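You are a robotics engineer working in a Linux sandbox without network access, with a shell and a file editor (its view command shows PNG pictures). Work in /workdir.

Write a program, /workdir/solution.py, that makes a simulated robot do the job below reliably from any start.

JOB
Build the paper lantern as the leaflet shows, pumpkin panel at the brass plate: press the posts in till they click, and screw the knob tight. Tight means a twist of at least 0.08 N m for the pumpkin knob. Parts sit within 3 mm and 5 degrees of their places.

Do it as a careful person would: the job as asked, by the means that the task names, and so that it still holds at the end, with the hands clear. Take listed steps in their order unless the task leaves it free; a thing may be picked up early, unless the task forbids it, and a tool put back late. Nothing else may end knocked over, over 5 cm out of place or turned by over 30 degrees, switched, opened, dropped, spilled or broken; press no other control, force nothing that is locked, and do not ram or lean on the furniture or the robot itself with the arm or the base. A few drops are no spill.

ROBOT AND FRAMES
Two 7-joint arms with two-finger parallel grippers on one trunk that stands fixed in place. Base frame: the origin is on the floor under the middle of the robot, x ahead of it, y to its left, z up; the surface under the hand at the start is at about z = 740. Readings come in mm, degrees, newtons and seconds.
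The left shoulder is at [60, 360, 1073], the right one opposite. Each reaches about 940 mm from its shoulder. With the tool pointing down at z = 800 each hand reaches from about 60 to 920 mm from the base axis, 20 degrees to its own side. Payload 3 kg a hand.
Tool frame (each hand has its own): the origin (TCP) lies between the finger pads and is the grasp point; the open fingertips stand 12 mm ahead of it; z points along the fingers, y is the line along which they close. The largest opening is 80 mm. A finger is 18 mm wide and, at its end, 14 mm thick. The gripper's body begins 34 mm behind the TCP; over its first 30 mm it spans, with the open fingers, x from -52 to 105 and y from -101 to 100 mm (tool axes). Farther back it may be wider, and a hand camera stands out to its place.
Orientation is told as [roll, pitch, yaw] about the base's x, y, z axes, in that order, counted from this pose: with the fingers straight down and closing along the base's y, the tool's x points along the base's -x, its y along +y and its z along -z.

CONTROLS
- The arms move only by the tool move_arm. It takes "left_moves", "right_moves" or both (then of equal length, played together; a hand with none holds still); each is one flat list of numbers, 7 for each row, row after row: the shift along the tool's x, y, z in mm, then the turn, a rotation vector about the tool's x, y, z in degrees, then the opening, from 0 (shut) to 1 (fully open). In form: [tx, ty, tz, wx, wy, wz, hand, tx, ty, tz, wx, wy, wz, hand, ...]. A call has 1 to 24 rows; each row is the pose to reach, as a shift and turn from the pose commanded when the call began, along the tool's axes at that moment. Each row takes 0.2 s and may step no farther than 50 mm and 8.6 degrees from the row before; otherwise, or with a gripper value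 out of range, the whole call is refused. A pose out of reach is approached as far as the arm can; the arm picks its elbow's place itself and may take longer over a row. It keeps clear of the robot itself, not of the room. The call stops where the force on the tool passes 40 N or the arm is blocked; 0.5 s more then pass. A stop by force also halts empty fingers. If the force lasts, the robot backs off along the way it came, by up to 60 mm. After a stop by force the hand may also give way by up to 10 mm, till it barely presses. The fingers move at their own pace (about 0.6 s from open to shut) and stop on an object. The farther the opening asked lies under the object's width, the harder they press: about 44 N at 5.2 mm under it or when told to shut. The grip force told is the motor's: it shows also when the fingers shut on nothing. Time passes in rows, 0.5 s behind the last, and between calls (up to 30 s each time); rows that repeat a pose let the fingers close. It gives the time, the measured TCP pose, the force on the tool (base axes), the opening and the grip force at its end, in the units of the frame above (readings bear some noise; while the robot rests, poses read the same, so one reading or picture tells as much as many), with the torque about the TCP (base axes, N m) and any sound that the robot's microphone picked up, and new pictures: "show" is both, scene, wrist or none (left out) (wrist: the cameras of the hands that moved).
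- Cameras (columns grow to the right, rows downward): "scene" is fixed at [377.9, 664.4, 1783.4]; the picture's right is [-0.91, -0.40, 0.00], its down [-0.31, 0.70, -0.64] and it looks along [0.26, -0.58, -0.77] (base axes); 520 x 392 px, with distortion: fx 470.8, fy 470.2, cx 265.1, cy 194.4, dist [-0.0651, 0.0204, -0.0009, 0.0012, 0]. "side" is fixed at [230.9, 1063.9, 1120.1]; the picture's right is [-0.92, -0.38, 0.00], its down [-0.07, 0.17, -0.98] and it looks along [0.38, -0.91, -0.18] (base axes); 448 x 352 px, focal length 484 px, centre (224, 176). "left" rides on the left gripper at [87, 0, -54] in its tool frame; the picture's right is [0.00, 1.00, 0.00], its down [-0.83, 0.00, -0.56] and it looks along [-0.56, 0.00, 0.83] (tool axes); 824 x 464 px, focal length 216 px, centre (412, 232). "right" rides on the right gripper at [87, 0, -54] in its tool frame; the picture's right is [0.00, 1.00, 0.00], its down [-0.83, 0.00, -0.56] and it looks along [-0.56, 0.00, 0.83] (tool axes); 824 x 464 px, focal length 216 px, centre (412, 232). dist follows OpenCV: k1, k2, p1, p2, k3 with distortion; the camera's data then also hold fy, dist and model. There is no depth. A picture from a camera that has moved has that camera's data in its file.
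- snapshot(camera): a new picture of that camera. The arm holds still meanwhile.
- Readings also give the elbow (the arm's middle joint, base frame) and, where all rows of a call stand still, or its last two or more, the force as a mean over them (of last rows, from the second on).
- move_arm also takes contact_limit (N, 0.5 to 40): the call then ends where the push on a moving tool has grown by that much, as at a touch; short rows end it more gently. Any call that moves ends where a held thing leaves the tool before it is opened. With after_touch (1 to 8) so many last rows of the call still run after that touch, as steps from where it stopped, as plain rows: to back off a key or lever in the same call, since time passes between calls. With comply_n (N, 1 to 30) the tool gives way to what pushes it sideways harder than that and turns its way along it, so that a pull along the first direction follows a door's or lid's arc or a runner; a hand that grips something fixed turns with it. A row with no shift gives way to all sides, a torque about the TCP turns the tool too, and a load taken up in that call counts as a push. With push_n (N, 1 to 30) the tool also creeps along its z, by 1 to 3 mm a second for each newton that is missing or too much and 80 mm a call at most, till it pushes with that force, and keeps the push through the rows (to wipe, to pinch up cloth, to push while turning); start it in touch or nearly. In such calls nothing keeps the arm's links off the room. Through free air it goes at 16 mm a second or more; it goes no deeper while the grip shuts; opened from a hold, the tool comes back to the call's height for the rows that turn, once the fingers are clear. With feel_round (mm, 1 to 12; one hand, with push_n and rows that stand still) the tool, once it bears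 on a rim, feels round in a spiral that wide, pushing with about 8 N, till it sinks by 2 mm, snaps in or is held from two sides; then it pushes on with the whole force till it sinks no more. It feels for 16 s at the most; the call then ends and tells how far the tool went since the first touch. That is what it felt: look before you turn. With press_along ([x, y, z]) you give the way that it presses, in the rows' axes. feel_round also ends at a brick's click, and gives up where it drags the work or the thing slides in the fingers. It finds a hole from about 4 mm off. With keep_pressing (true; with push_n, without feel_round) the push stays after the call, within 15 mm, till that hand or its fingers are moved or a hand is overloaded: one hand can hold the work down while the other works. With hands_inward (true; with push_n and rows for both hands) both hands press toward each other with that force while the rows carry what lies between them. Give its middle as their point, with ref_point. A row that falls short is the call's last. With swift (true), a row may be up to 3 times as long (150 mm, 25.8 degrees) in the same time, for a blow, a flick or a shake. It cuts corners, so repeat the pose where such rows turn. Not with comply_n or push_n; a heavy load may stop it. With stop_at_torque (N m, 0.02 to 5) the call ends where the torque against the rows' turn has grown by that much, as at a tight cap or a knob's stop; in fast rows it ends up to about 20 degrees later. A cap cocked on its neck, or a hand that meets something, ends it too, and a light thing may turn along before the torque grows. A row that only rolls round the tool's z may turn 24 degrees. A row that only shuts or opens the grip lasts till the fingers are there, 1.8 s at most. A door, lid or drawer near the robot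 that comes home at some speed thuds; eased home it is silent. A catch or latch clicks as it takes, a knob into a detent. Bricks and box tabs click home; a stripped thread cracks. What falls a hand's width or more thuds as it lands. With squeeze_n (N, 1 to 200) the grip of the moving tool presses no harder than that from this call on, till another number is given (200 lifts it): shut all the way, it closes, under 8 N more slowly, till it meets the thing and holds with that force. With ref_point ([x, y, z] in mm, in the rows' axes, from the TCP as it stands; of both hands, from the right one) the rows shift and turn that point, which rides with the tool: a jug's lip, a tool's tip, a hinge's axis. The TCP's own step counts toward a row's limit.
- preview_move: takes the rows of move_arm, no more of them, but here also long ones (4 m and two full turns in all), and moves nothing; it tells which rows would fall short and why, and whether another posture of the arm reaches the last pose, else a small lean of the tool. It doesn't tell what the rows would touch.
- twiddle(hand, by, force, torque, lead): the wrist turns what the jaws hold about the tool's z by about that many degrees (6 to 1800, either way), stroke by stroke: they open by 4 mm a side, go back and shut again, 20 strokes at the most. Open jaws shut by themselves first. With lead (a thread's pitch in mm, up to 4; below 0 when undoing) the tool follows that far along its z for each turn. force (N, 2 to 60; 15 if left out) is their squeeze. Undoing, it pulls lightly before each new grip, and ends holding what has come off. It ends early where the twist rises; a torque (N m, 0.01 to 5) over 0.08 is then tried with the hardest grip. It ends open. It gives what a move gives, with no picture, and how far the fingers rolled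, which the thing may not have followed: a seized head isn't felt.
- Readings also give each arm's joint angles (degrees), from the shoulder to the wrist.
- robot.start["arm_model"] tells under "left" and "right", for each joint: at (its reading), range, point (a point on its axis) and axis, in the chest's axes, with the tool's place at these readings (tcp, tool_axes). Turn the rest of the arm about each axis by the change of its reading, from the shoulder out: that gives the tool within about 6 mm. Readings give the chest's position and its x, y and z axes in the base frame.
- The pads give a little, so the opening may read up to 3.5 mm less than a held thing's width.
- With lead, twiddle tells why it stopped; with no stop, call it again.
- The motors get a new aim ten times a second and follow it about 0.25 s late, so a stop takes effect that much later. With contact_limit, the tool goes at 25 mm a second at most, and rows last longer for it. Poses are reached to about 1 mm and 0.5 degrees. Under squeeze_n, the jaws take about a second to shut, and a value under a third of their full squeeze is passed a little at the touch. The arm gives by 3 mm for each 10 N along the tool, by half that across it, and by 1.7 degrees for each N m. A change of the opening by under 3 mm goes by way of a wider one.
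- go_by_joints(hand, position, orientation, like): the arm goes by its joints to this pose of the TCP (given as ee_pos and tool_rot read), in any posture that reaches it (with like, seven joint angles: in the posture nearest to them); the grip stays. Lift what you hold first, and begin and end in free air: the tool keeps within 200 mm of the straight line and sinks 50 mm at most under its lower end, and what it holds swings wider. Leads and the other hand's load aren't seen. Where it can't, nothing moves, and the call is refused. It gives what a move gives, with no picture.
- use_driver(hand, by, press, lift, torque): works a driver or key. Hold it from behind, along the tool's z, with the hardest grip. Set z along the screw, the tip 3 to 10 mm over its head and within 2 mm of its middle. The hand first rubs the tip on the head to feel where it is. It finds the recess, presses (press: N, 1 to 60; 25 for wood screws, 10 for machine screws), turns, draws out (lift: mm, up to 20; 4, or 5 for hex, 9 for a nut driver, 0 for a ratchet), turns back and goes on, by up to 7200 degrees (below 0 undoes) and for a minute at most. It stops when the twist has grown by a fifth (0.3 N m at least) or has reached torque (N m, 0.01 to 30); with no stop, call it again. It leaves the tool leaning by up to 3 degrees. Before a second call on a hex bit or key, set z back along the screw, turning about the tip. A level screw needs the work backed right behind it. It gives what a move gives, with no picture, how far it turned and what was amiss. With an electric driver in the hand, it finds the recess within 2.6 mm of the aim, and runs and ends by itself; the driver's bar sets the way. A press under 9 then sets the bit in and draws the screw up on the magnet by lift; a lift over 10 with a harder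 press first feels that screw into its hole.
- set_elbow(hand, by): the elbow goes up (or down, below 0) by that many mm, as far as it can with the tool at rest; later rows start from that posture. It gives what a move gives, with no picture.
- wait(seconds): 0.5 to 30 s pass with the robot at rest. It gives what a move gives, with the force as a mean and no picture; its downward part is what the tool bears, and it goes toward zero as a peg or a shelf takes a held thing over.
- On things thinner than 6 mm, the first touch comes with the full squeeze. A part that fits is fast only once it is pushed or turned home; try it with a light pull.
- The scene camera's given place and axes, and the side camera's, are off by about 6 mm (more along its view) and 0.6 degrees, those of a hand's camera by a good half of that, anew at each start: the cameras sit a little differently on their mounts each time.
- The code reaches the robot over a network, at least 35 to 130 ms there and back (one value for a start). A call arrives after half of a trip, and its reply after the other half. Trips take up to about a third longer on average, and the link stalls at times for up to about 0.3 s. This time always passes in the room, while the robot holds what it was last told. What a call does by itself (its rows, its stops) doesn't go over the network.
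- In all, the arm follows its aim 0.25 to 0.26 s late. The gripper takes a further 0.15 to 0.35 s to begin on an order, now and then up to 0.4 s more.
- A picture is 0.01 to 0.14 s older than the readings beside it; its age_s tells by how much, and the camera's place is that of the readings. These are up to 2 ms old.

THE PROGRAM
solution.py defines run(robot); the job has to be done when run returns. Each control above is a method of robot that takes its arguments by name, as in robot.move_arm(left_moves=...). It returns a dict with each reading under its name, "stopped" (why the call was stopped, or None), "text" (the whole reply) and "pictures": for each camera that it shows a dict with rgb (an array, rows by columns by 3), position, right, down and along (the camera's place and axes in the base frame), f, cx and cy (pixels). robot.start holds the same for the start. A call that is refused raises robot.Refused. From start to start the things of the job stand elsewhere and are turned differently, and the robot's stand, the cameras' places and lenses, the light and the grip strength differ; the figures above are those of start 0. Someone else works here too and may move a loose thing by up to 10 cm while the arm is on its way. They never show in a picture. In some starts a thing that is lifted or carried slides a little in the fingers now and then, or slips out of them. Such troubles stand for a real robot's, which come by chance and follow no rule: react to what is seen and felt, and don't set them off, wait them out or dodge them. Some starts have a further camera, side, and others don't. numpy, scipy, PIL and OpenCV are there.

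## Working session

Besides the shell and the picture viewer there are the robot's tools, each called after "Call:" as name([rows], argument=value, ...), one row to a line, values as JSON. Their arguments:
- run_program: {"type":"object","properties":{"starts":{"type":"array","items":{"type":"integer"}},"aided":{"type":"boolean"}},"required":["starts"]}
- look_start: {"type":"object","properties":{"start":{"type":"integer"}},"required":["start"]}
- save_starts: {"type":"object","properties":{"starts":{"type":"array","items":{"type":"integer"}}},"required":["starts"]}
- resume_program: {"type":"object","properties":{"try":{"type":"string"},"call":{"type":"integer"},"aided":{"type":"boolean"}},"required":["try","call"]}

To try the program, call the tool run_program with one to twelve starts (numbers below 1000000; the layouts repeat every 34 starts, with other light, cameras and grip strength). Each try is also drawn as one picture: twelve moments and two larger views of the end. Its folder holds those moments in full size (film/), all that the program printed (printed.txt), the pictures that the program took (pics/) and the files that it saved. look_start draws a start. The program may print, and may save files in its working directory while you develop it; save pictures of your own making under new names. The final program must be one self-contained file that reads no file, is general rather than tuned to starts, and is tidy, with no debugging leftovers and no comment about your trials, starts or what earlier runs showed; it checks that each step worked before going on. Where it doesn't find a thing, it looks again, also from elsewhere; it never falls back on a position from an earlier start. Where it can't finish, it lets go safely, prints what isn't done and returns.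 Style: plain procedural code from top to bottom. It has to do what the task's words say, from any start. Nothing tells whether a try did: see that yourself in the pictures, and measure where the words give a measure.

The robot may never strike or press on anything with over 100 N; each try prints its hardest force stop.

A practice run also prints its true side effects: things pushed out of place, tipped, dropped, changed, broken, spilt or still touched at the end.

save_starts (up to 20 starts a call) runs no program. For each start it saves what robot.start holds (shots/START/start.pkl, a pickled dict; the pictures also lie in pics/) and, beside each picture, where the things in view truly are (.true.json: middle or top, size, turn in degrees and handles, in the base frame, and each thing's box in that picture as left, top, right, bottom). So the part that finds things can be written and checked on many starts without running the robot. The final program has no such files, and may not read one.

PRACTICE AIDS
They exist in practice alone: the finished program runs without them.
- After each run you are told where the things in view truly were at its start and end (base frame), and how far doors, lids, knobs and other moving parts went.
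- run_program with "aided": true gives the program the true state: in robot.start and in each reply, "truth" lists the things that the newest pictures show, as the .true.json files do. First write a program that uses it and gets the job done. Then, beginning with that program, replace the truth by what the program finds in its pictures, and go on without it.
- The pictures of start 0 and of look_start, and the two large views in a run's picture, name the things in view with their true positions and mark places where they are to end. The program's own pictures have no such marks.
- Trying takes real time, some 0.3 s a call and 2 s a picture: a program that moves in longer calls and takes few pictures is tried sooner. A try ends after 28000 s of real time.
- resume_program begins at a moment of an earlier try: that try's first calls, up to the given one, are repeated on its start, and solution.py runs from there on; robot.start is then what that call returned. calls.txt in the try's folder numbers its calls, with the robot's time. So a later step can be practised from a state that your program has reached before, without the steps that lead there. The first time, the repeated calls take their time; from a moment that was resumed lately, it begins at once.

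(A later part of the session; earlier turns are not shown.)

Call:
run_program(starts=[5025,5026,5027,5028,5029,5030,5031,5032,5033,5034,5035,5036], aided=true)

```text
start 5025: the program ran to its end; ended at 673 s after 434 calls; force stops 0; side effects: none; picture: runs/032_start5025/film.png
truly, at the start (base frame, mm): battery tea light middle [591.0, 54.0, 761.0], turned 13.0 degrees; pumpkin lantern panel middle [845.0, 165.0, 800.0], turned -90.0 degrees; bat lantern panel middle [845.0, -305.0, 800.0], turned -90.0 degrees; leaf lantern panel middle [845.0, 295.0, 800.0], turned -90.0 degrees; acorn lantern panel middle [845.0, -175.0, 800.0], turned -90.0 degrees; lantern roof middle [724.0, -365.0, 771.0], turned 124.0 degrees; corner post middle [690.0, 335.0, 812.0], turned -90.0 degrees; corner post middle [690.0, 273.0, 812.0], turned -90.0 degrees; corner post middle [690.0, 211.0, 812.0], turned -90.0 degrees; corner post middle [690.0, 149.0, 812.0], turned -90.0 degrees; pumpkin knob middle [722.0, -242.0, 760.0], turned 2.0 degrees
truly, at the end (base frame, mm): battery tea light middle [727.0, 12.0, 780.0], turned 9.0 degrees; pumpkin lantern panel middle [679.0, 14.0, 816.0], turned -93.0 degrees; bat lantern panel middle [725.0, -34.0, 816.0], turned -3.0 degrees; leaf lantern panel middle [773.0, 9.0, 816.0], turned 87.0 degrees; acorn lantern panel middle [729.0, 59.0, 816.0], turned 177.0 degrees; lantern roof middle [726.0, 12.0, 897.0], turned 86.0 degrees; corner post middle [682.0, 62.0, 816.0], turned -93.0 degrees; corner post middle [677.0, -32.0, 816.0], turned -93.0 degrees; corner post middle [776.0, 57.0, 816.0], turned -93.0 degrees; corner post middle [771.0, -37.0, 816.0], turned -93.0 degrees; pumpkin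 knob middle [726.0, 12.0, 928.0], turned 157.0 degrees
The post 1 has slid in the fingers.
The knob holds a twist of 0.23 N m.
The lantern is built.
c62 p17 BLOCKED foot; c90 p26 SLID post 1
real 1561 cpu 55 calls 434

start 5026: the program ran to its end; ended at 698 s after 439 calls; force stops 0; side effects: none; picture: runs/032_start5026/film.png
truly, at the start (base frame, mm): battery tea light middle [593.0, 56.0, 762.0], turned -166.0 degrees; pumpkin lantern panel middle [845.0, 165.0, 800.0], turned -90.0 degrees; bat lantern panel middle [845.0, -305.0, 800.0], turned -90.0 degrees; leaf lantern panel middle [845.0, 295.0, 800.0], turned -90.0 degrees; acorn lantern panel middle [845.0, -175.0, 800.0], turned -90.0 degrees; lantern roof middle [699.0, -365.0, 771.0], turned 81.0 degrees; corner post middle [690.0, 335.0, 812.0], turned -90.0 degrees; corner post middle [690.0, 273.0, 812.0], turned -90.0 degrees; corner post middle [690.0, 211.0, 812.0], turned -90.0 degrees; corner post middle [690.0, 149.0, 812.0], turned -90.0 degrees; pumpkin knob middle [745.0, -102.0, 760.0], turned -56.0 degrees; lantern project board middle [760.0, -5.0, 754.0], turned -90.0 degrees; lantern foot middle [790.0, -5.0, 757.0], turned -90.0 degrees
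truly, at the end (base frame, mm): battery tea light middle [725.0, 14.0, 780.0], turned -175.0 degrees; pumpkin lantern panel middle [679.0, 20.0, 816.0], turned -98.0 degrees; bat lantern panel middle [720.0, -32.0, 816.0], turned -8.0 degrees; leaf lantern panel middle [772.0, 8.0, 816.0], turned 82.0 degrees; acorn lantern panel middle [732.0, 60.0, 816.0], turned 172.0 degrees; lantern roof middle [726.0, 14.0, 897.0], turned 81.0 degrees; corner post middle [686.0, 67.0, 816.0], turned -97.0 degrees; corner post middle [673.0, -26.0, 816.0], turned -97.0 degrees; corner post middle [779.0, 54.0, 816.0], turned -97.0 degrees; corner post middle [766.0, -39.0, 816.0], turned -98.0 degrees; pumpkin knob middle [726.0, 14.0, 928.0], turned 168.0 degrees
The knob holds a twist of 0.26 N m.
The lantern is built.

real 1684 cpu 57 calls 439

start 5027: the program ran to its end; ended at 690 s after 431 calls; force stops 0; side effects: none; picture: runs/032_start5027/film.png
truly, at the start (base frame, mm): battery tea light middle [553.0, -193.0, 763.0], turned -15.0 degrees; pumpkin lantern panel middle [795.0, 115.0, 800.0], turned -90.0 degrees; bat lantern panel middle [795.0, -355.0, 800.0], turned -90.0 degrees; leaf lantern panel middle [795.0, 245.0, 800.0], turned -90.0 degrees; acorn lantern panel middle [795.0, -225.0, 800.0], turned -90.0 degrees; lantern roof middle [619.0, -336.0, 771.0], turned -84.0 degrees; corner post middle [640.0, 285.0, 812.0], turned -90.0 degrees; corner post middle [640.0, 223.0, 812.0], turned -90.0 degrees; corner post middle [640.0, 161.0, 812.0], turned -90.0 degrees; corner post middle [640.0, 99.0, 812.0], turned -90.0 degrees; pumpkin knob middle [745.0, -221.0, 760.0], turned 143.0 degrees; lantern project board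 middle [710.0, -55.0, 754.0], turned -90.0 degrees; lantern foot middle [740.0, -55.0, 757.0], turned -90.0 degrees
truly, at the end (base frame, mm): battery tea light middle [699.0, -38.0, 780.0], turned -11.0 degrees; pumpkin lantern panel middle [652.0, -40.0, 816.0], turned -87.0 degrees; bat lantern panel middle [702.0, -84.0, 816.0], turned 3.0 degrees; leaf lantern panel middle [746.0, -35.0, 816.0], turned 93.0 degrees; acorn lantern panel middle [696.0, 9.0, 816.0], turned -177.0 degrees; lantern roof middle [699.0, -37.0, 897.0], turned -88.0 degrees; corner post middle [650.0, 7.0, 816.0], turned -87.0 degrees; corner post middle [654.0, -87.0, 816.0], turned -87.0 degrees; corner post middle [743.0, 12.0, 816.0], turned -87.0 degrees; corner post middle [748.0, -82.0, 816.0], turned -87.0 degrees; pumpkin knob middle [699.0, -37.0, 928.0], turned -94.0 degrees
The knob holds a twist of 0.19 N m.
The lantern is built.

real 1612 cpu 60 calls 431

start 5028: the program ran to its end; ended at 705 s after 427 calls; force stops 0; side effects: none; picture: runs/032_start5028/film.png
truly, at the start (base frame, mm): battery tea light middle [563.0, -39.0, 764.0], turned 38.0 degrees; pumpkin lantern panel middle [795.0, 165.0, 800.0], turned -90.0 degrees; bat lantern panel middle [795.0, -305.0, 800.0], turned -90.0 degrees; leaf lantern panel middle [795.0, 295.0, 800.0], turned -90.0 degrees; acorn lantern panel middle [795.0, -175.0, 800.0], turned -90.0 degrees; lantern roof middle [633.0, -320.0, 771.0], turned 16.0 degrees; corner post middle [640.0, 335.0, 812.0], turned -90.0 degrees; corner post middle [640.0, 273.0, 812.0], turned -90.0 degrees; corner post middle [640.0, 211.0, 812.0], turned -90.0 degrees; corner post middle [640.0, 149.0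, 812.0], turned -90.0 degrees; pumpkin knob middle [667.0, -106.0, 760.0], turned 142.0 degrees; lantern project board middle [710.0, -5.0, 754.0], turned -90.0 degrees; lantern foot middle [740.0, -5.0, 757.0], turned -90.0 degrees
truly, at the end (base frame, mm): battery tea light middle [724.0, 14.0, 780.0], turned 31.0 degrees; pumpkin lantern panel middle [677.0, 18.0, 816.0], turned -96.0 degrees; bat lantern panel middle [719.0, -33.0, 816.0], turned -7.0 degrees; leaf lantern panel middle [770.0, 8.0, 816.0], turned 83.0 degrees; acorn lantern panel middle [729.0, 59.0, 816.0], turned 173.0 degrees; lantern roof middle [724.0, 13.0, 897.0], turned -8.0 degrees; corner post middle [683.0, 65.0, 816.0], turned -96.0 degrees; corner post middle [672.0, -28.0, 816.0], turned -96.0 degrees; corner post middle [776.0, 54.0, 816.0], turned -97.0 degrees; corner post middle [765.0, -39.0, 816.0], turned -97.0 degrees; pumpkin knob middle [724.0, 13.0, 928.0], turned -130.0 degrees
The post 1 has slid in the fingers.
The post 4 has missed its seat.
The knob holds a twist of 0.30 N m.
The lantern is built.
c82 p23 SLID post 1; c153 p43 MISS post 4
real 1560 cpu 53 calls 427

start 5029: the program ran to its end; ended at 689 s after 423 calls; force stops 0; side effects: none; picture: runs/032_start5029/film.png
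truly, at the start (base frame, mm): battery tea light middle [736.0, -211.0, 764.0], turned 14.0 degrees; pumpkin lantern panel middle [845.0, 65.0, 800.0], turned -90.0 degrees; bat lantern panel middle [845.0, -405.0, 800.0], turned -90.0 degrees; leaf lantern panel middle [845.0, 195.0, 800.0], turned -90.0 degrees; acorn lantern panel middle [845.0, -275.0, 800.0], turned -90.0 degrees; lantern roof middle [685.0, -465.0, 771.0], turned 69.0 degrees; corner post middle [690.0, 235.0, 812.0], turned -90.0 degrees; corner post middle [690.0, 173.0, 812.0], turned -90.0 degrees; corner post middle [690.0, 111.0, 812.0], turned -90.0 degrees; corner post middle [690.0, 49.0, 812.0], turned -90.0 degrees; pumpkin knob middle [809.0, -246.0, 760.0], turned 162.0 degrees
truly, at the end (base frame, mm): battery tea light middle [681.0, -63.0, 780.0], turned 44.0 degrees; pumpkin lantern panel middle [634.0, -63.0, 816.0], turned -90.0 degrees; bat lantern panel middle [681.0, -110.0, 816.0], turned 0.0 degrees; leaf lantern panel middle [728.0, -62.0, 816.0], turned 90.0 degrees; acorn lantern panel middle [681.0, -17.0, 816.0], turned -180.0 degrees; lantern roof middle [681.0, -63.0, 897.0], turned 89.0 degrees; corner post middle [634.0, -16.0, 816.0], turned -90.0 degrees; corner post middle [634.0, -110.0, 816.0], turned -90.0 degrees; corner post middle [728.0, -16.0, 816.0], turned -90.0 degrees; corner post middle [728.0, -110.0, 816.0], turned -90.0 degrees; pumpkin knob middle [681.0, -63.0, 928.0], turned -45.0 degrees
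The knob holds a twist of 0.32 N m.
The lantern is built.

real 1630 cpu 62 calls 423

start 5030: the program ran to its end; ended at 712 s after 437 calls; force stops 0; side effects: none; picture: runs/032_start5030/film.png
truly, at the start (base frame, mm): battery tea light middle [581.0, -176.0, 764.0], turned 61.0 degrees; pumpkin lantern panel middle [795.0, 165.0, 800.0], turned -90.0 degrees; bat lantern panel middle [795.0, -305.0, 800.0], turned -90.0 degrees; leaf lantern panel middle [795.0, 295.0, 800.0], turned -90.0 degrees; acorn lantern panel middle [795.0, -175.0, 800.0], turned -90.0 degrees; lantern roof middle [690.0, -371.0, 771.0], turned 3.0 degrees; corner post middle [640.0, 335.0, 812.0], turned -90.0 degrees; corner post middle [640.0, 273.0, 812.0], turned -90.0 degrees; corner post middle [640.0, 211.0, 812.0], turned -90.0 degrees; corner post middle [640.0, 149.0, 812.0], turned -90.0 degrees; pumpkin knob middle [734.0, -202.0, 760.0], turned 0.0 degrees; lantern project board middle [710.0, -5.0, 754.0], turned -90.0 degrees; lantern foot middle [740.0, -5.0, 757.0], turned -90.0 degrees; lantern leaflet middle [1007.0, 100.0, 873.0], turned -86.0 degrees
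truly, at the end (base frame, mm): battery tea light middle [727.0, 8.0, 780.0], turned 39.0 degrees; pumpkin lantern panel middle [684.0, 25.0, 816.0], turned -112.0 degrees; bat lantern panel middle [710.0, -36.0, 816.0], turned -22.0 degrees; leaf lantern panel middle [771.0, -10.0, 816.0], turned 68.0 degrees; acorn lantern panel middle [746.0, 51.0, 816.0], turned 158.0 degrees; lantern roof middle [728.0, 8.0, 897.0], turned -22.0 degrees; corner post middle [702.0, 69.0, 816.0], turned -112.0 degrees; corner post middle [667.0, -18.0, 816.0], turned -112.0 degrees; corner post middle [789.0, 34.0, 816.0], turned -112.0 degrees; corner post middle [754.0, -53.0, 816.0], turned -112.0 degrees; pumpkin knob middle [728.0, 8.0, 928.0], turned 136.0 degrees
The knob holds a twist of 0.20 N m.
The lantern is built.

real 1699 cpu 61 calls 437

start 5031: the program ran to its end; ended at 714 s after 437 calls; force stops 0; side effects: none; picture: runs/032_start5031/film.png
truly, at the start (base frame, mm): battery tea light middle [689.0, -264.0, 764.0], turned 179.0 degrees; pumpkin lantern panel middle [795.0, 65.0, 800.0], turned -90.0 degrees; bat lantern panel middle [795.0, -405.0, 800.0], turned -90.0 degrees; leaf lantern panel middle [795.0, 195.0, 800.0], turned -90.0 degrees; acorn lantern panel middle [795.0, -275.0, 800.0], turned -90.0 degrees; lantern roof middle [577.0, -325.0, 771.0], turned -176.0 degrees; corner post middle [640.0, 235.0, 812.0], turned -90.0 degrees; corner post middle [640.0, 173.0, 812.0], turned -90.0 degrees; corner post middle [640.0, 111.0, 812.0], turned -90.0 degrees; corner post middle [640.0, 49.0, 812.0], turned -90.0 degrees; pumpkin knob middle [739.0, -291.0, 760.0], turned -166.0 degrees
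truly, at the end (base frame, mm): battery tea light middle [682.0, -66.0, 780.0], turned 73.0 degrees; pumpkin lantern panel middle [636.0, -62.0, 816.0], turned -94.0 degrees; bat lantern panel middle [679.0, -112.0, 816.0], turned -3.0 degrees; leaf lantern panel middle [729.0, -68.0, 816.0], turned 87.0 degrees; acorn lantern panel middle [685.0, -18.0, 816.0], turned 176.0 degrees; lantern roof middle [682.0, -65.0, 897.0], turned 175.0 degrees; corner post middle [639.0, -15.0, 816.0], turned -94.0 degrees; corner post middle [633.0, -109.0, 816.0], turned -94.0 degrees; corner post middle [732.0, -21.0, 816.0], turned -94.0 degrees; corner post middle [726.0, -115.0, 816.0], turned -94.0 degrees; pumpkin knob middle [682.0, -65.0, 928.0], turned -18.0 degrees
The knob holds a twist of 0.19 N m.
The lantern is built.
c173 p47 MOVED tea light
real 1674 cpu 58 calls 437

start 5032: the program ran to its end; ended at 736 s after 466 calls; force stops 0; side effects: none; picture: runs/032_start5032/film.png
truly, at the start (base frame, mm): battery tea light middle [578.0, 15.0, 759.0], turned 50.0 degrees; pumpkin lantern panel middle [845.0, 165.0, 800.0], turned -90.0 degrees; bat lantern panel middle [845.0, -305.0, 800.0], turned -90.0 degrees; leaf lantern panel middle [845.0, 295.0, 800.0], turned -90.0 degrees; acorn lantern panel middle [845.0, -175.0, 800.0], turned -90.0 degrees; lantern roof middle [734.0, -306.0, 771.0], turned 150.0 degrees; corner post middle [690.0, 335.0, 812.0], turned -90.0 degrees; corner post middle [690.0, 273.0, 812.0], turned -90.0 degrees; corner post middle [690.0, 211.0, 812.0], turned -90.0 degrees; corner post middle [690.0, 149.0, 812.0], turned -90.0 degrees; pumpkin knob middle [710.0, -111.0, 760.0], turned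 -132.0 degrees; lantern foot middle [790.0, -5.0, 757.0], turned -90.0 degrees; lantern project board middle [760.0, -5.0, 754.0], turned -90.0 degrees
truly, at the end (base frame, mm): battery tea light middle [718.0, 15.0, 780.0], turned 46.0 degrees; pumpkin lantern panel middle [671.0, 17.0, 816.0], turned -93.0 degrees; bat lantern panel middle [716.0, -32.0, 816.0], turned -3.0 degrees; leaf lantern panel middle [765.0, 12.0, 816.0], turned 87.0 degrees; acorn lantern panel middle [721.0, 61.0, 816.0], turned 177.0 degrees; lantern roof middle [718.0, 15.0, 897.0], turned 175.0 degrees; corner post middle [674.0, 64.0, 816.0], turned -93.0 degrees; corner post middle [669.0, -30.0, 816.0], turned -93.0 degrees; corner post middle [768.0, 59.0, 816.0], turned -93.0 degrees; corner post middle [762.0, -35.0, 816.0], turned -93.0 degrees; pumpkin knob middle [718.0, 15.0, 928.0], turned -51.0 degrees
The post 4 has missed its seat.
The tea light has missed its seat.
The tea light has missed its seat.
The tea light has missed its seat.
The knob holds a twist of 0.26 N m.
The lantern is built.
c152 p42 MISS post 4; c188 p53 MISS tea light; c198 p58 MISS tea light; c208 p63 MISS tea light; c333 p94 MOVED roof
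real 1759 cpu 63 calls 466

start 5033: the program ran to its end; ended at 688 s after 433 calls; force stops 0; side effects: none; picture: runs/032_start5033/film.png
truly, at the start (base frame, mm): battery tea light middle [638.0, -48.0, 764.0], turned -21.0 degrees; pumpkin lantern panel middle [795.0, 215.0, 800.0], turned -90.0 degrees; bat lantern panel middle [795.0, -255.0, 800.0], turned -90.0 degrees; leaf lantern panel middle [795.0, 345.0, 800.0], turned -90.0 degrees; acorn lantern panel middle [795.0, -125.0, 800.0], turned -90.0 degrees; lantern roof middle [645.0, -333.0, 771.0], turned -8.0 degrees; corner post middle [640.0, 385.0, 812.0], turned -90.0 degrees; corner post middle [640.0, 323.0, 812.0], turned -90.0 degrees; corner post middle [640.0, 261.0, 812.0], turned -90.0 degrees; corner post middle [640.0, 199.0, 812.0], turned -90.0 degrees; pumpkin knob middle [664.0, -152.0, 760.0], turned 140.0 degrees; lantern project board middle [710.0, 45.0, 754.0], turned -90.0 degrees; lantern foot middle [740.0, 45.0, 757.0], turned -90.0 degrees
truly, at the end (base frame, mm): battery tea light middle [677.0, 79.0, 780.0], turned -87.0 degrees; pumpkin lantern panel middle [630.0, 83.0, 816.0], turned -96.0 degrees; bat lantern panel middle [672.0, 32.0, 816.0], turned -6.0 degrees; leaf lantern panel middle [724.0, 74.0, 816.0], turned 84.0 degrees; acorn lantern panel middle [683.0, 126.0, 816.0], turned 174.0 degrees; lantern roof middle [678.0, 79.0, 897.0], turned -7.0 degrees; corner post middle [636.0, 130.0, 816.0], turned -96.0 degrees; corner post middle [626.0, 37.0, 816.0], turned -96.0 degrees; corner post middle [729.0, 121.0, 816.0], turned -96.0 degrees; corner post middle [720.0, 27.0, 816.0], turned -96.0 degrees; pumpkin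 knob middle [678.0, 79.0, 928.0], turned -64.0 degrees
The post 1 has missed its seat.
The post 1 has missed its seat.
The knob holds a twist of 0.26 N m.
The lantern is built.
c86 p24 MISS post 1; c94 p27 MISS post 1
real 1615 cpu 59 calls 433

start 5034: the program ran to its end; ended at 692 s after 419 calls; force stops 0; side effects: none; picture: runs/032_start5034/film.png
truly, at the start (base frame, mm): battery tea light middle [691.0, -411.0, 763.0], turned 38.0 degrees; pumpkin lantern panel middle [795.0, 165.0, 800.0], turned -90.0 degrees; bat lantern panel middle [795.0, -305.0, 800.0], turned -90.0 degrees; leaf lantern panel middle [795.0, 295.0, 800.0], turned -90.0 degrees; acorn lantern panel middle [795.0, -175.0, 800.0], turned -90.0 degrees; lantern roof middle [645.0, -295.0, 771.0], turned -90.0 degrees; corner post middle [640.0, 335.0, 812.0], turned -90.0 degrees; corner post middle [640.0, 273.0, 812.0], turned -90.0 degrees; corner post middle [640.0, 211.0, 812.0], turned -90.0 degrees; corner post middle [640.0, 149.0, 812.0], turned -90.0 degrees; pumpkin knob middle [668.0, -192.0, 760.0], turned 120.0 degrees; lantern project board middle [710.0, -5.0, 754.0], turned -90.0 degrees; lantern foot middle [740.0, -5.0, 757.0], turned -90.0 degrees
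truly, at the end (base frame, mm): battery tea light middle [721.0, 6.0, 780.0], turned -51.0 degrees; pumpkin lantern panel middle [674.0, 5.0, 816.0], turned -91.0 degrees; bat lantern panel middle [721.0, -41.0, 816.0], turned -1.0 degrees; leaf lantern panel middle [768.0, 5.0, 816.0], turned 89.0 degrees; acorn lantern panel middle [722.0, 52.0, 816.0], turned 179.0 degrees; lantern roof middle [721.0, 5.0, 897.0], turned -92.0 degrees; corner post middle [675.0, 53.0, 816.0], turned -91.0 degrees; corner post middle [674.0, -41.0, 816.0], turned -91.0 degrees; corner post middle [769.0, 52.0, 816.0], turned -91.0 degrees; corner post middle [768.0, -42.0, 816.0], turned -91.0 degrees; pumpkin knob middle [721.0, 5.0, 928.0], turned -84.0 degrees
The knob holds a twist of 0.21 N m.
The lantern is built.

real 1535 cpu 59 calls 419

start 5035: the program ran to its end; ended at 736 s after 468 calls; force stops 0; side effects: none; picture: runs/032_start5035/film.png
truly, at the start (base frame, mm): battery tea light middle [572.0, -99.0, 764.0], turned 91.0 degrees; pumpkin lantern panel middle [795.0, 65.0, 800.0], turned -90.0 degrees; bat lantern panel middle [795.0, -405.0, 800.0], turned -90.0 degrees; leaf lantern panel middle [795.0, 195.0, 800.0], turned -90.0 degrees; acorn lantern panel middle [795.0, -275.0, 800.0], turned -90.0 degrees; lantern roof middle [686.0, -497.0, 771.0], turned 155.0 degrees; corner post middle [640.0, 235.0, 812.0], turned -90.0 degrees; corner post middle [640.0, 173.0, 812.0], turned -90.0 degrees; corner post middle [640.0, 111.0, 812.0], turned -90.0 degrees; corner post middle [640.0, 49.0, 812.0], turned -90.0 degrees; pumpkin knob middle [674.0, -293.0, 760.0], turned -80.0 degrees; lantern project board middle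 [710.0, -105.0, 754.0], turned -90.0 degrees; lantern foot middle [740.0, -105.0, 757.0], turned -90.0 degrees
truly, at the end (base frame, mm): battery tea light middle [687.0, -57.0, 780.0], turned 75.0 degrees; pumpkin lantern panel middle [640.0, -53.0, 816.0], turned -96.0 degrees; bat lantern panel middle [682.0, -105.0, 816.0], turned -6.0 degrees; leaf lantern panel middle [734.0, -63.0, 816.0], turned 84.0 degrees; acorn lantern panel middle [692.0, -11.0, 816.0], turned 173.0 degrees; lantern roof middle [687.0, -58.0, 897.0], turned 172.0 degrees; corner post middle [645.0, -6.0, 816.0], turned -97.0 degrees; corner post middle [634.0, -99.0, 816.0], turned -97.0 degrees; corner post middle [739.0, -16.0, 816.0], turned -96.0 degrees; corner post middle [728.0, -110.0, 816.0], turned 83.0 degrees; pumpkin knob middle [687.0, -58.0, 928.0], turned 75.0 degrees
The knob holds a twist of 0.26 N m.
The lantern is built.
c337 p88 MOVED knob
real 1741 cpu 61 calls 468

start 5036: the program ran to its end; ended at 835 s after 517 calls; force stops 0; side effects: none; picture: runs/032_start5036/film.png
truly, at the start (base frame, mm): battery tea light middle [852.0, -327.0, 764.0], turned -69.0 degrees; pumpkin lantern panel middle [795.0, 165.0, 800.0], turned -90.0 degrees; bat lantern panel middle [795.0, -305.0, 800.0], turned -90.0 degrees; leaf lantern panel middle [795.0, 295.0, 800.0], turned -90.0 degrees; acorn lantern panel middle [795.0, -175.0, 800.0], turned -90.0 degrees; lantern roof middle [683.0, -347.0, 771.0], turned -127.0 degrees; corner post middle [640.0, 335.0, 812.0], turned -90.0 degrees; corner post middle [640.0, 273.0, 812.0], turned -90.0 degrees; corner post middle [640.0, 211.0, 812.0], turned -90.0 degrees; corner post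 middle [640.0, 149.0, 812.0], turned -90.0 degrees; pumpkin knob middle [743.0, -168.0, 760.0], turned 70.0 degrees; lantern project board middle [710.0, -5.0, 754.0], turned -90.0 degrees; lantern foot middle [740.0, -5.0, 757.0], turned -90.0 degrees
truly, at the end (base frame, mm): battery tea light middle [719.0, 3.0, 780.0], turned 134.0 degrees; pumpkin lantern panel middle [671.0, 5.0, 816.0], turned -92.0 degrees; bat lantern panel middle [717.0, -44.0, 816.0], turned -2.0 degrees; leaf lantern panel middle [765.0, 0.0, 816.0], turned 88.0 degrees; acorn lantern panel middle [720.0, 50.0, 816.0], turned 178.0 degrees; lantern roof middle [718.0, 2.0, 897.0], turned -93.0 degrees; corner post middle [673.0, 51.0, 816.0], turned -92.0 degrees; corner post middle [670.0, -43.0, 816.0], turned -92.0 degrees; corner post middle [767.0, 48.0, 816.0], turned -92.0 degrees; corner post middle [764.0, -46.0, 816.0], turned -92.0 degrees; pumpkin knob middle [718.0, 2.0, 928.0], turned 179.0 degrees
The post 3 has slipped out of the fingers.
The tea light has slid in the fingers.
The knob holds a twist of 0.29 N m.
The lantern is built.
c123 p33 LOST post 3; c200 p54 OFFER post 3; c208 p57 TAKEN post 3; c274 p73 SLID tea light
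real 1832 cpu 81 calls 517
```

```bash
cd /workdir; python dev/final.py; grep -E "lifted .* False|LOST|SLID" runs/032_start*/log.txt | cut -c6-200
```

```text
/workdir/solution.py 1378 lines
032_start5025/log.txt:149s c90 p26 SLID post 1 <1.9 -0.0 12.2|0.0 -0.1 -0.0>
032_start5028/log.txt:142s c82 p23 SLID post 1 <3.4 0.0 24.5|-0.0 0.2 0.0>
032_start5036/log.txt:194s c123 p33 LOST post 3
032_start5036/log.txt:430s c274 p73 SLID tea light <0.4 -0.0 2.8|-0.0 0.1 0.0>
```

```bash
cd /workdir; echo == 5030; grep -E "started|pressed|stroke|stopped \[|twist|TRUE.*(roof)|measure foot" runs/032_start5030/log.txt | tail -42 | cut -c1-125 | grep -v "measure foot"; echo == 5025; grep -B7 "BLOCKED foot" runs/032_start5025/log.txt | cut -c1-190; echo == 5032; grep -E "lowered tea|sits tea" runs/032_start5032/log.txt | cut -c1-110
```

```text
== 5030
576s c360 p91 pressed [-0.9 -0.9  4.9] 28.0
580s c361 p91 stroke [-0.09  0.03 -0.01] [-1.6 -2.   4. ] <722.9 6.2 931.9|15.8 179.1 0.1> 2.58
589s c367 p92 pressed [-0.1  0.8  5.1] 27.5
592s c368 p92 stroke [-0.05  0.08  0.01] [-1.5  0.1  6. ] <724.0 6.8 932.3|16.3 179.0 0.1> 0.24
      TRUE p93 lantern roof (724.0, 7.0, 897.0) -2.0 0
601s c374 p93 pressed [-0.5 -0.1  5.6] 28.1
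604s c375 p93 stroke [-0.03  0.03 -0.03] [-2.  -0.9  4.6] <724.2 7.1 931.7|15.4 179.2 0.1> 0.86
613s c381 p94 pressed [-2.1  0.9  3.6] 27.7
616s c382 p94 stroke [-0.02  0.04 -0.03] [-0.3 -0.6  3.2] <724.2 6.5 930.5|15.7 179.1 0.1> 1.06
      TRUE p95 lantern roof (725.0, 6.0, 897.0) -2.0 0
625s c388 p95 pressed [-1.8  0.2  4.9] 27.9
628s c389 p95 stroke [-0.02  0.02 -0.02] [-1.8  2.6  1.9] <725.3 6.3 930.0|16.0 179.1 -0.0> 0.54
636s c395 p96 pressed [-1.5  1.7  2.9] 28.3
640s c396 p96 stroke [-0.04  0.07  0.04] [-1.9 -0.3  2.6] <725.9 6.2 929.6|15.7 179.2 0.3> 1.60
648s c402 p97 pressed [-1.  -1.2  4.7] 27.0
652s c403 p97 stroke [-0.09  0.06  0.  ] [-1.6 -1.   4.1] <725.8 6.8 930.4|15.8 179.0 -0.0> 2.40
      TRUE p98 lantern roof (726.0, 7.0, 897.0) -2.0 0
660s c409 p98 pressed [-1.1 -0.3  2.7] 28.0
664s c410 p98 stopped [ 0.02  0.   -0.02] [ 1.3 -0.4  0.8] <726.4 7.2 928.4|-12.5 179.4 -0.1>
667s c412 p98 twist [-0.05  0.05  0.1 ] [-0.9 -1.9  6.2] 28.0 <726.6 7.5 928.4|-8.9 179.4 -0.1>
669s c413 p98 twist [-0.03  0.01  0.15] [ 0.6 -0.9  6.6] 28.0 <725.9 8.0 928.1|-3.9 179.6 -0.1>
671s c414 p98 twist [0.04 0.01 0.15] [-0.9 -2.1  5.7] 28.0 <726.0 8.2 927.9|0.9 179.7 -0.3>
674s c415 p98 twist [-0.03 -0.01  0.16] [0.  0.2 6.1] 28.0 <725.5 8.2 927.8|5.0 179.3 0.1>
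676s c416 p98 twist [ 0.03 -0.03  0.05] [0.7 0.2 6.2] 27.8 <725.2 8.2 927.7|9.7 179.1 -0.1>
678s c417 p98 twist [0.01 0.01 0.09] [1.9 0.4 5.1] 27.8 <725.4 8.1 927.5|14.7 178.9 -0.1>
680s c418 p98 twist [ 0.02 -0.04 -0.02] [-0.4 -1.2  5.6] 27.7 <726.0 8.3 927.3|20.2 178.5 -0.4>
682s c419 p98 twist [-0.06  0.03  0.17] [-0.7 -1.2  4.4] 27.2 <725.9 8.3 927.3|24.1 177.9 -0.1>
      TRUE p99 lantern roof (727.0, 8.0, 897.0) -10.0 0
691s c425 p99 pressed [-2.9 -0.2  3.4] 27.7
692s c426 p99 stopped [-0.03 -0.07  0.  ] [-0.1  0.1  0.6] <727.5 8.3 928.5|175.6 -39.2 -0.2>
696s c428 p99 twist [-0.04  0.13  0.11] [-0.7 -0.7  6.2] 27.6 <727.4 8.0 928.4|174.7 -43.4 0.0>
698s c429 p99 twist [-0.04  0.15  0.2 ] [-1.5 -0.6  9.1] 27.6 <727.7 8.0 928.4|173.5 -48.1 0.0>
      TRUE p100 lantern roof (728.0, 8.0, 897.0) -22.0 0
== 5025
63s c51 p14 spot <720.5 12.5 746.0|0.0 0.0 0.0>
63s c51 p14 plan foot right 0 [789.91  -5.27 775.4    0.    -6.     0.03] 0 0 9.00 [ 0.   0.  29.4] 0
99s c54 p14 reset left 6.57 <430.0 340.2 1060.3|0.3 -179.8 0.2> [0.70 -30.80 2.20 150.60 1.40 60.50 2.10]
103s c57 p15 measure foot <789.6 -5.3 746.0|0.0 0.0 -0.0> 0.97 0.78
      TRUE p16 countdown tray (930.0, 45.0, 392.0) -90.0 0
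109s c60 p16 measure foot <789.7 -5.3 746.0|0.0 0.0 -0.1> 0.96 0.82
111s c62 p17 measure foot <789.6 -5.4 746.0|0.0 0.0 -0.0> 0.97 0.83
111s c62 p17 BLOCKED foot
== 5032
284s c187 p52 lowered tea light 4.68 <-0.7 1.2 -4.7|0.1 -0.1 -0.2> [0.7 0.1 0. ] [ 0.   -0.05  0.02] 
292s c197 p57 lowered tea light 4.61 <-0.2 0.8 -4.6|0.1 -0.0 0.3> [-1.   0.  -0.2] [ 0.02 -0.01  0.01] 
300s c207 p62 lowered tea light 6.13 <-2.0 1.6 -6.1|-0.2 0.1 0.0> [-0.2 -0.4  1. ] [0.   0.03 0.02] 
309s c217 p67 lowered tea light 0.03 <0.0 0.5 -0.0|0.2 -0.1 -0.1> [-0.7  0.4  0.3] [-0.02  0.03 -0.03] 
314s c221 p68 sits tea light <-0.5 0.6 -0.4|-0.0 -0.0 0.0> 1.00
```

```bash
cd /workdir; python - <<'E'
import glob,re
for d in sorted(glob.glob('runs/019_*')+glob.glob('runs/020_*')+glob.glob('runs/028_*')+glob.glob('runs/03[12]_*')):
    try: L=open(d+'/log.txt').read()
    except: continue
    o=[]
    for m in re.finditer(r' (stopped|twist) \[(.*?)\] \[(.*?)\]',L):
        t=float(m[2].split()[2]); f=float(m[3].split()[2])
        o.append('|' if m[1]=='stopped' else f'{t:.2f}/{f:.0f}')
    if len(o)>3: print(d[5:],' '.join(o))
E
grep -A3 "c60 p16 measure foot" runs/032_start5025/log.txt | cut -c1-250; grep -n ">>" runs/032_start5025/log.txt | head -5 | cut -c1-260
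```

```text
019_start31 | 0.11/9 0.15/8 0.26/9
019_start32 | 0.05/8 0.14/6 0.12/7 0.05/8 0.00/8 0.06/8 0.09/5 0.33/6
019_start42 | 0.10/6 0.07/7 0.20/6
020_start1001 | -0.08/6 0.08/7 0.03/6 0.18/6 0.27/6
020_start1002 | 0.12/9 0.11/7 0.04/7 0.07/6 0.05/7 0.13/8 0.13/9 0.26/8
020_start1004 | 0.11/8 0.08/8 0.13/7 0.14/8 0.25/7
020_start1006 | 0.00/7 -0.05/6 0.04/5 0.13/7 0.12/8 0.22/5
020_start1008 | 0.13/10 0.14/8 0.29/8
020_start1010 | 0.10/8 0.13/8 0.25/6
028_start2042 | 0.14/5 0.13/6 0.13/7 0.10/5 0.03/6 0.03/6 0.09/6 0.29/6
028_start2067 | -0.02/6 0.02/6 0.11/6 0.13/6 0.22/5
028_start2068 | 0.12/9 0.14/6 0.30/7
032_start5025 | 0.12/6 0.12/6 0.09/5 0.02/6 -0.01/4 0.16/4 0.16/4 0.23/5
032_start5027 | 0.01/6 0.11/6 0.12/6 0.19/6
032_start5030 | 0.10/6 0.15/7 0.15/6 0.16/6 0.05/6 0.09/5 -0.02/6 0.17/4 | 0.11/6 0.20/9
032_start5035 | 0.11/10 0.18/6 0.17/7 0.18/8 0.14/8 0.12/6 0.07/6 0.09/4 | 0.14/7 0.26/7
109s c60 p16 measure foot <789.7 -5.3 746.0|0.0 0.0 -0.1> 0.96 0.82
111s c62 p17 measure foot <789.6 -5.4 746.0|0.0 0.0 -0.0> 0.97 0.83
111s c62 p17 BLOCKED foot
113s c63 p17 plan foot right 0 [789.59  -5.38 775.4   -0.01  -6.    -0.05] 0 0 9.00 [ 0.   0.  29.4] 0
121:      >> heard: snap
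138:      >> heard: snap
155:      >> heard: snap
173:      >> heard: snap
380:      >> stopped in row 13 (right hand): the torque grew by the amount asked; the commanded pose is now the measured one
```

```bash
cd /workdir; ls; md5sum solution.py dev/final_b.py; wc -l solution.py; grep -n "TIGHT" solution.py; sed -n '/^def resists/,/^def run/p' src/g_job.py
```

```text
dev
lg.sh
mk.sh
mont.py
pics
runs
shots
solution.py
src
start0
tab.py
2d8f29945d2d2c8ef0f15cdda9cfbe0a  solution.py
3cac3c9850470e6014152423a99684ba  dev/final_b.py
1378 solution.py
1161:TIGHT = 0.18
1269:        if twist > TIGHT:
def resists(hand):
    """Twists on slowly. True if the twist grows well past what counts as tight."""
    for _ in range(8):
        play(hand, [aims[hand] @ pose(turn=(0, 0, 3))] * 8)
        note("twist", reading(hand, "ft_torque"), reading(hand, "ft_force"), reading(hand, "width"), tool_pose(hand))
        twist = reading(hand, "ft_torque")[2]
        if twist > TIGHT:
            print(f"The knob holds a twist of {twist:.2f} N m.")
            return True
    return False


def screw_tight(hand):
    """Runs the knob down its stud stroke by stroke, pressing so that the lantern doesn't turn along.
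    False if the knob is lost."""
    knob = things["knob"]
    rise = above_seat("knob", hand)
    knob.update(hand=None, pose=shifted(seat_of("knob"), z=rise))
    for _ in range(24):
        set_opening(hand, knob["opening"])
        yaw = wrist_middle(hand, aims[hand]) + STROKE / 2
        move(hand, aims[hand] @ pose(turn=(0, 0, stance(hand, aims[hand])[5] - yaw)), turn=20)
        view = look(hand)
        if not measure("foot", view):
            find("foot")
        knob["pose"] = shifted(seat_of("knob"), z=rise)
        note("knob seen", rise, inverse(seat_of("knob")) @ fit_edges("knob", [view], knob["pose"])[0])
        grip = pointing_down(*shifted(knob["pose"], z=knob["height"])[:3, 3], yaw)
        travel(hand, grip)
        set_opening(hand, 0, squeeze_n=knob["squeeze"])
        if not holds("knob", hand):
            return False
        move(hand, shifted(grip, z=-3))
        note("pressed", reading(hand, "ft_force"), reading(hand, "width"))
        if move(hand, aims[hand] @ pose(turn=(0, 0, STROKE)), turn=12, stop_at_torque=0.15):
            note("stroke", reading(hand, "ft_torque"), reading(hand, "ft_force"), tool_pose(hand), elbow_swing(hand))
            rise = max(0.0, rise - KNOB_PITCH * STROKE / 360)
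        else:
            note("stopped", reading(hand, "ft_torque"), reading(hand, "ft_force"), tool_pose(hand))
            move(hand, shifted(aims[hand], z=-4.5), step=1.5)
            if resists(hand):
                raise_hand(hand, 4.5)
                return True
    raise Stuck("the knob doesn't get tight")


def sits(name, hand):
    """Looks whether the part sits in its seat, from another side if need be."""
    thing = things[name]
    thing["pose"] = seat_of(name)
    _, _, z, _, _, yaw = stance(hand, aims[hand])
    for yaw in (yaw, wrist_middle(hand, aims[hand]) - 45, wrist_middle(hand, aims[hand]) + 45):
        view = look_from(hand, pointing_down(*things["foot"]["pose"][:2, 3], max(z, MAT_Z + 185), yaw))
        measure("foot", view)
        thing["pose"] = seat_of(name)
        where, share = refine([view], thing["shape"], scenery(name), seat_of(name), (2, 2, 2, 0.5, 0.5, 1))
        note("sits", name, inverse(seat_of(name)) @ where, share)
        if share > 0.55 and np.linalg.norm((where - seat_of(name))[:3, 3]) < 2.2:
            return True
        note("UNSEEN", name)
    if share > 0.55:
        thing["pose"] = where
    else:
        find(name)
    return False


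def fit(name):
    """Fetches the part and fits it to the lantern."""
    thing = things[name]
    for _ in range(9):
        plan = pick(name, seat_of(name))
        if plan is None and name in LOOSE:
            park(name, things["foot"]["pose"])
            continue
        plan = plan or pick(name, seat_of(name), **thing["top_grip"]) or hand_over(name)
        hand, link["sounds"] = plan["hand"], ""
        if name == "knob":
            plan["turn"] = wrist_middle(hand, seat_of(name)) + STROKE / 2 - yaw_of(seat_of(name) @ plan["grip"] @ DOWN)
        if not (lift(name, hand) and bring_home(name, plan) and (name != "knob" or screw_tight(hand))):
            recover(name, hand)
            continue
        let_go(name, hand)
        if sits(name, hand):
            things["foot"]["shape"] = things["foot"]["shape"] + placed(things.pop(name)["shape"], thing["seat"])
            if name == "roof":
                things["foot"]["spread"] = (5, 5, 1, 0, 0, 5)
            return
    raise Stuck(f"the {name} can't be fitted")


def clear_hands():
    """Puts back whatever a hand still holds, and takes both hands away."""
    for name, thing in things.items():
        if thing["hand"]:
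            put_down(name, thing["hand"], thing["taken_from"])
    for hand in SHOULDERS:
        if openings[hand] == 0:
            set_opening(hand, 50)
            raise_hand(hand, 45)
        rest(hand)


def run(robot):
```

```bash
cd /workdir; ls runs | tail -30; for d in runs/032_* runs/028_*; do echo == $d; grep -E "^ *[0-9.]* *(twist|stopped)" $d/log.txt | cut -c1-150 | tail -20; done 2>/dev/null | head -150
```

```text
029_start5009
029_start5010
029_start5011
029_start5012
030_start5013
030_start5014
030_start5015
030_start5016
030_start5017
030_start5018
030_start5019
030_start5020
030_start5021
030_start5022
030_start5023
030_start5024
031_start5013
031_start5024
032_start5025
032_start5026
032_start5027
032_start5028
032_start5029
032_start5030
032_start5031
032_start5032
032_start5033
032_start5034
032_start5035
032_start5036
== runs/032_start5025
== runs/032_start5026
== runs/032_start5027
== runs/032_start5028
== runs/032_start5029
== runs/032_start5030
== runs/032_start5031
== runs/032_start5032
== runs/032_start5033
== runs/032_start5034
== runs/032_start5035
== runs/032_start5036
== runs/028_start2040
== runs/028_start2042
== runs/028_start2049
== runs/028_start2050
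== runs/028_start2051
== runs/028_start2052
== runs/028_start2054
== runs/028_start2055
== runs/028_start2065
== runs/028_start2067
== runs/028_start2068
== runs/028_start2069
```

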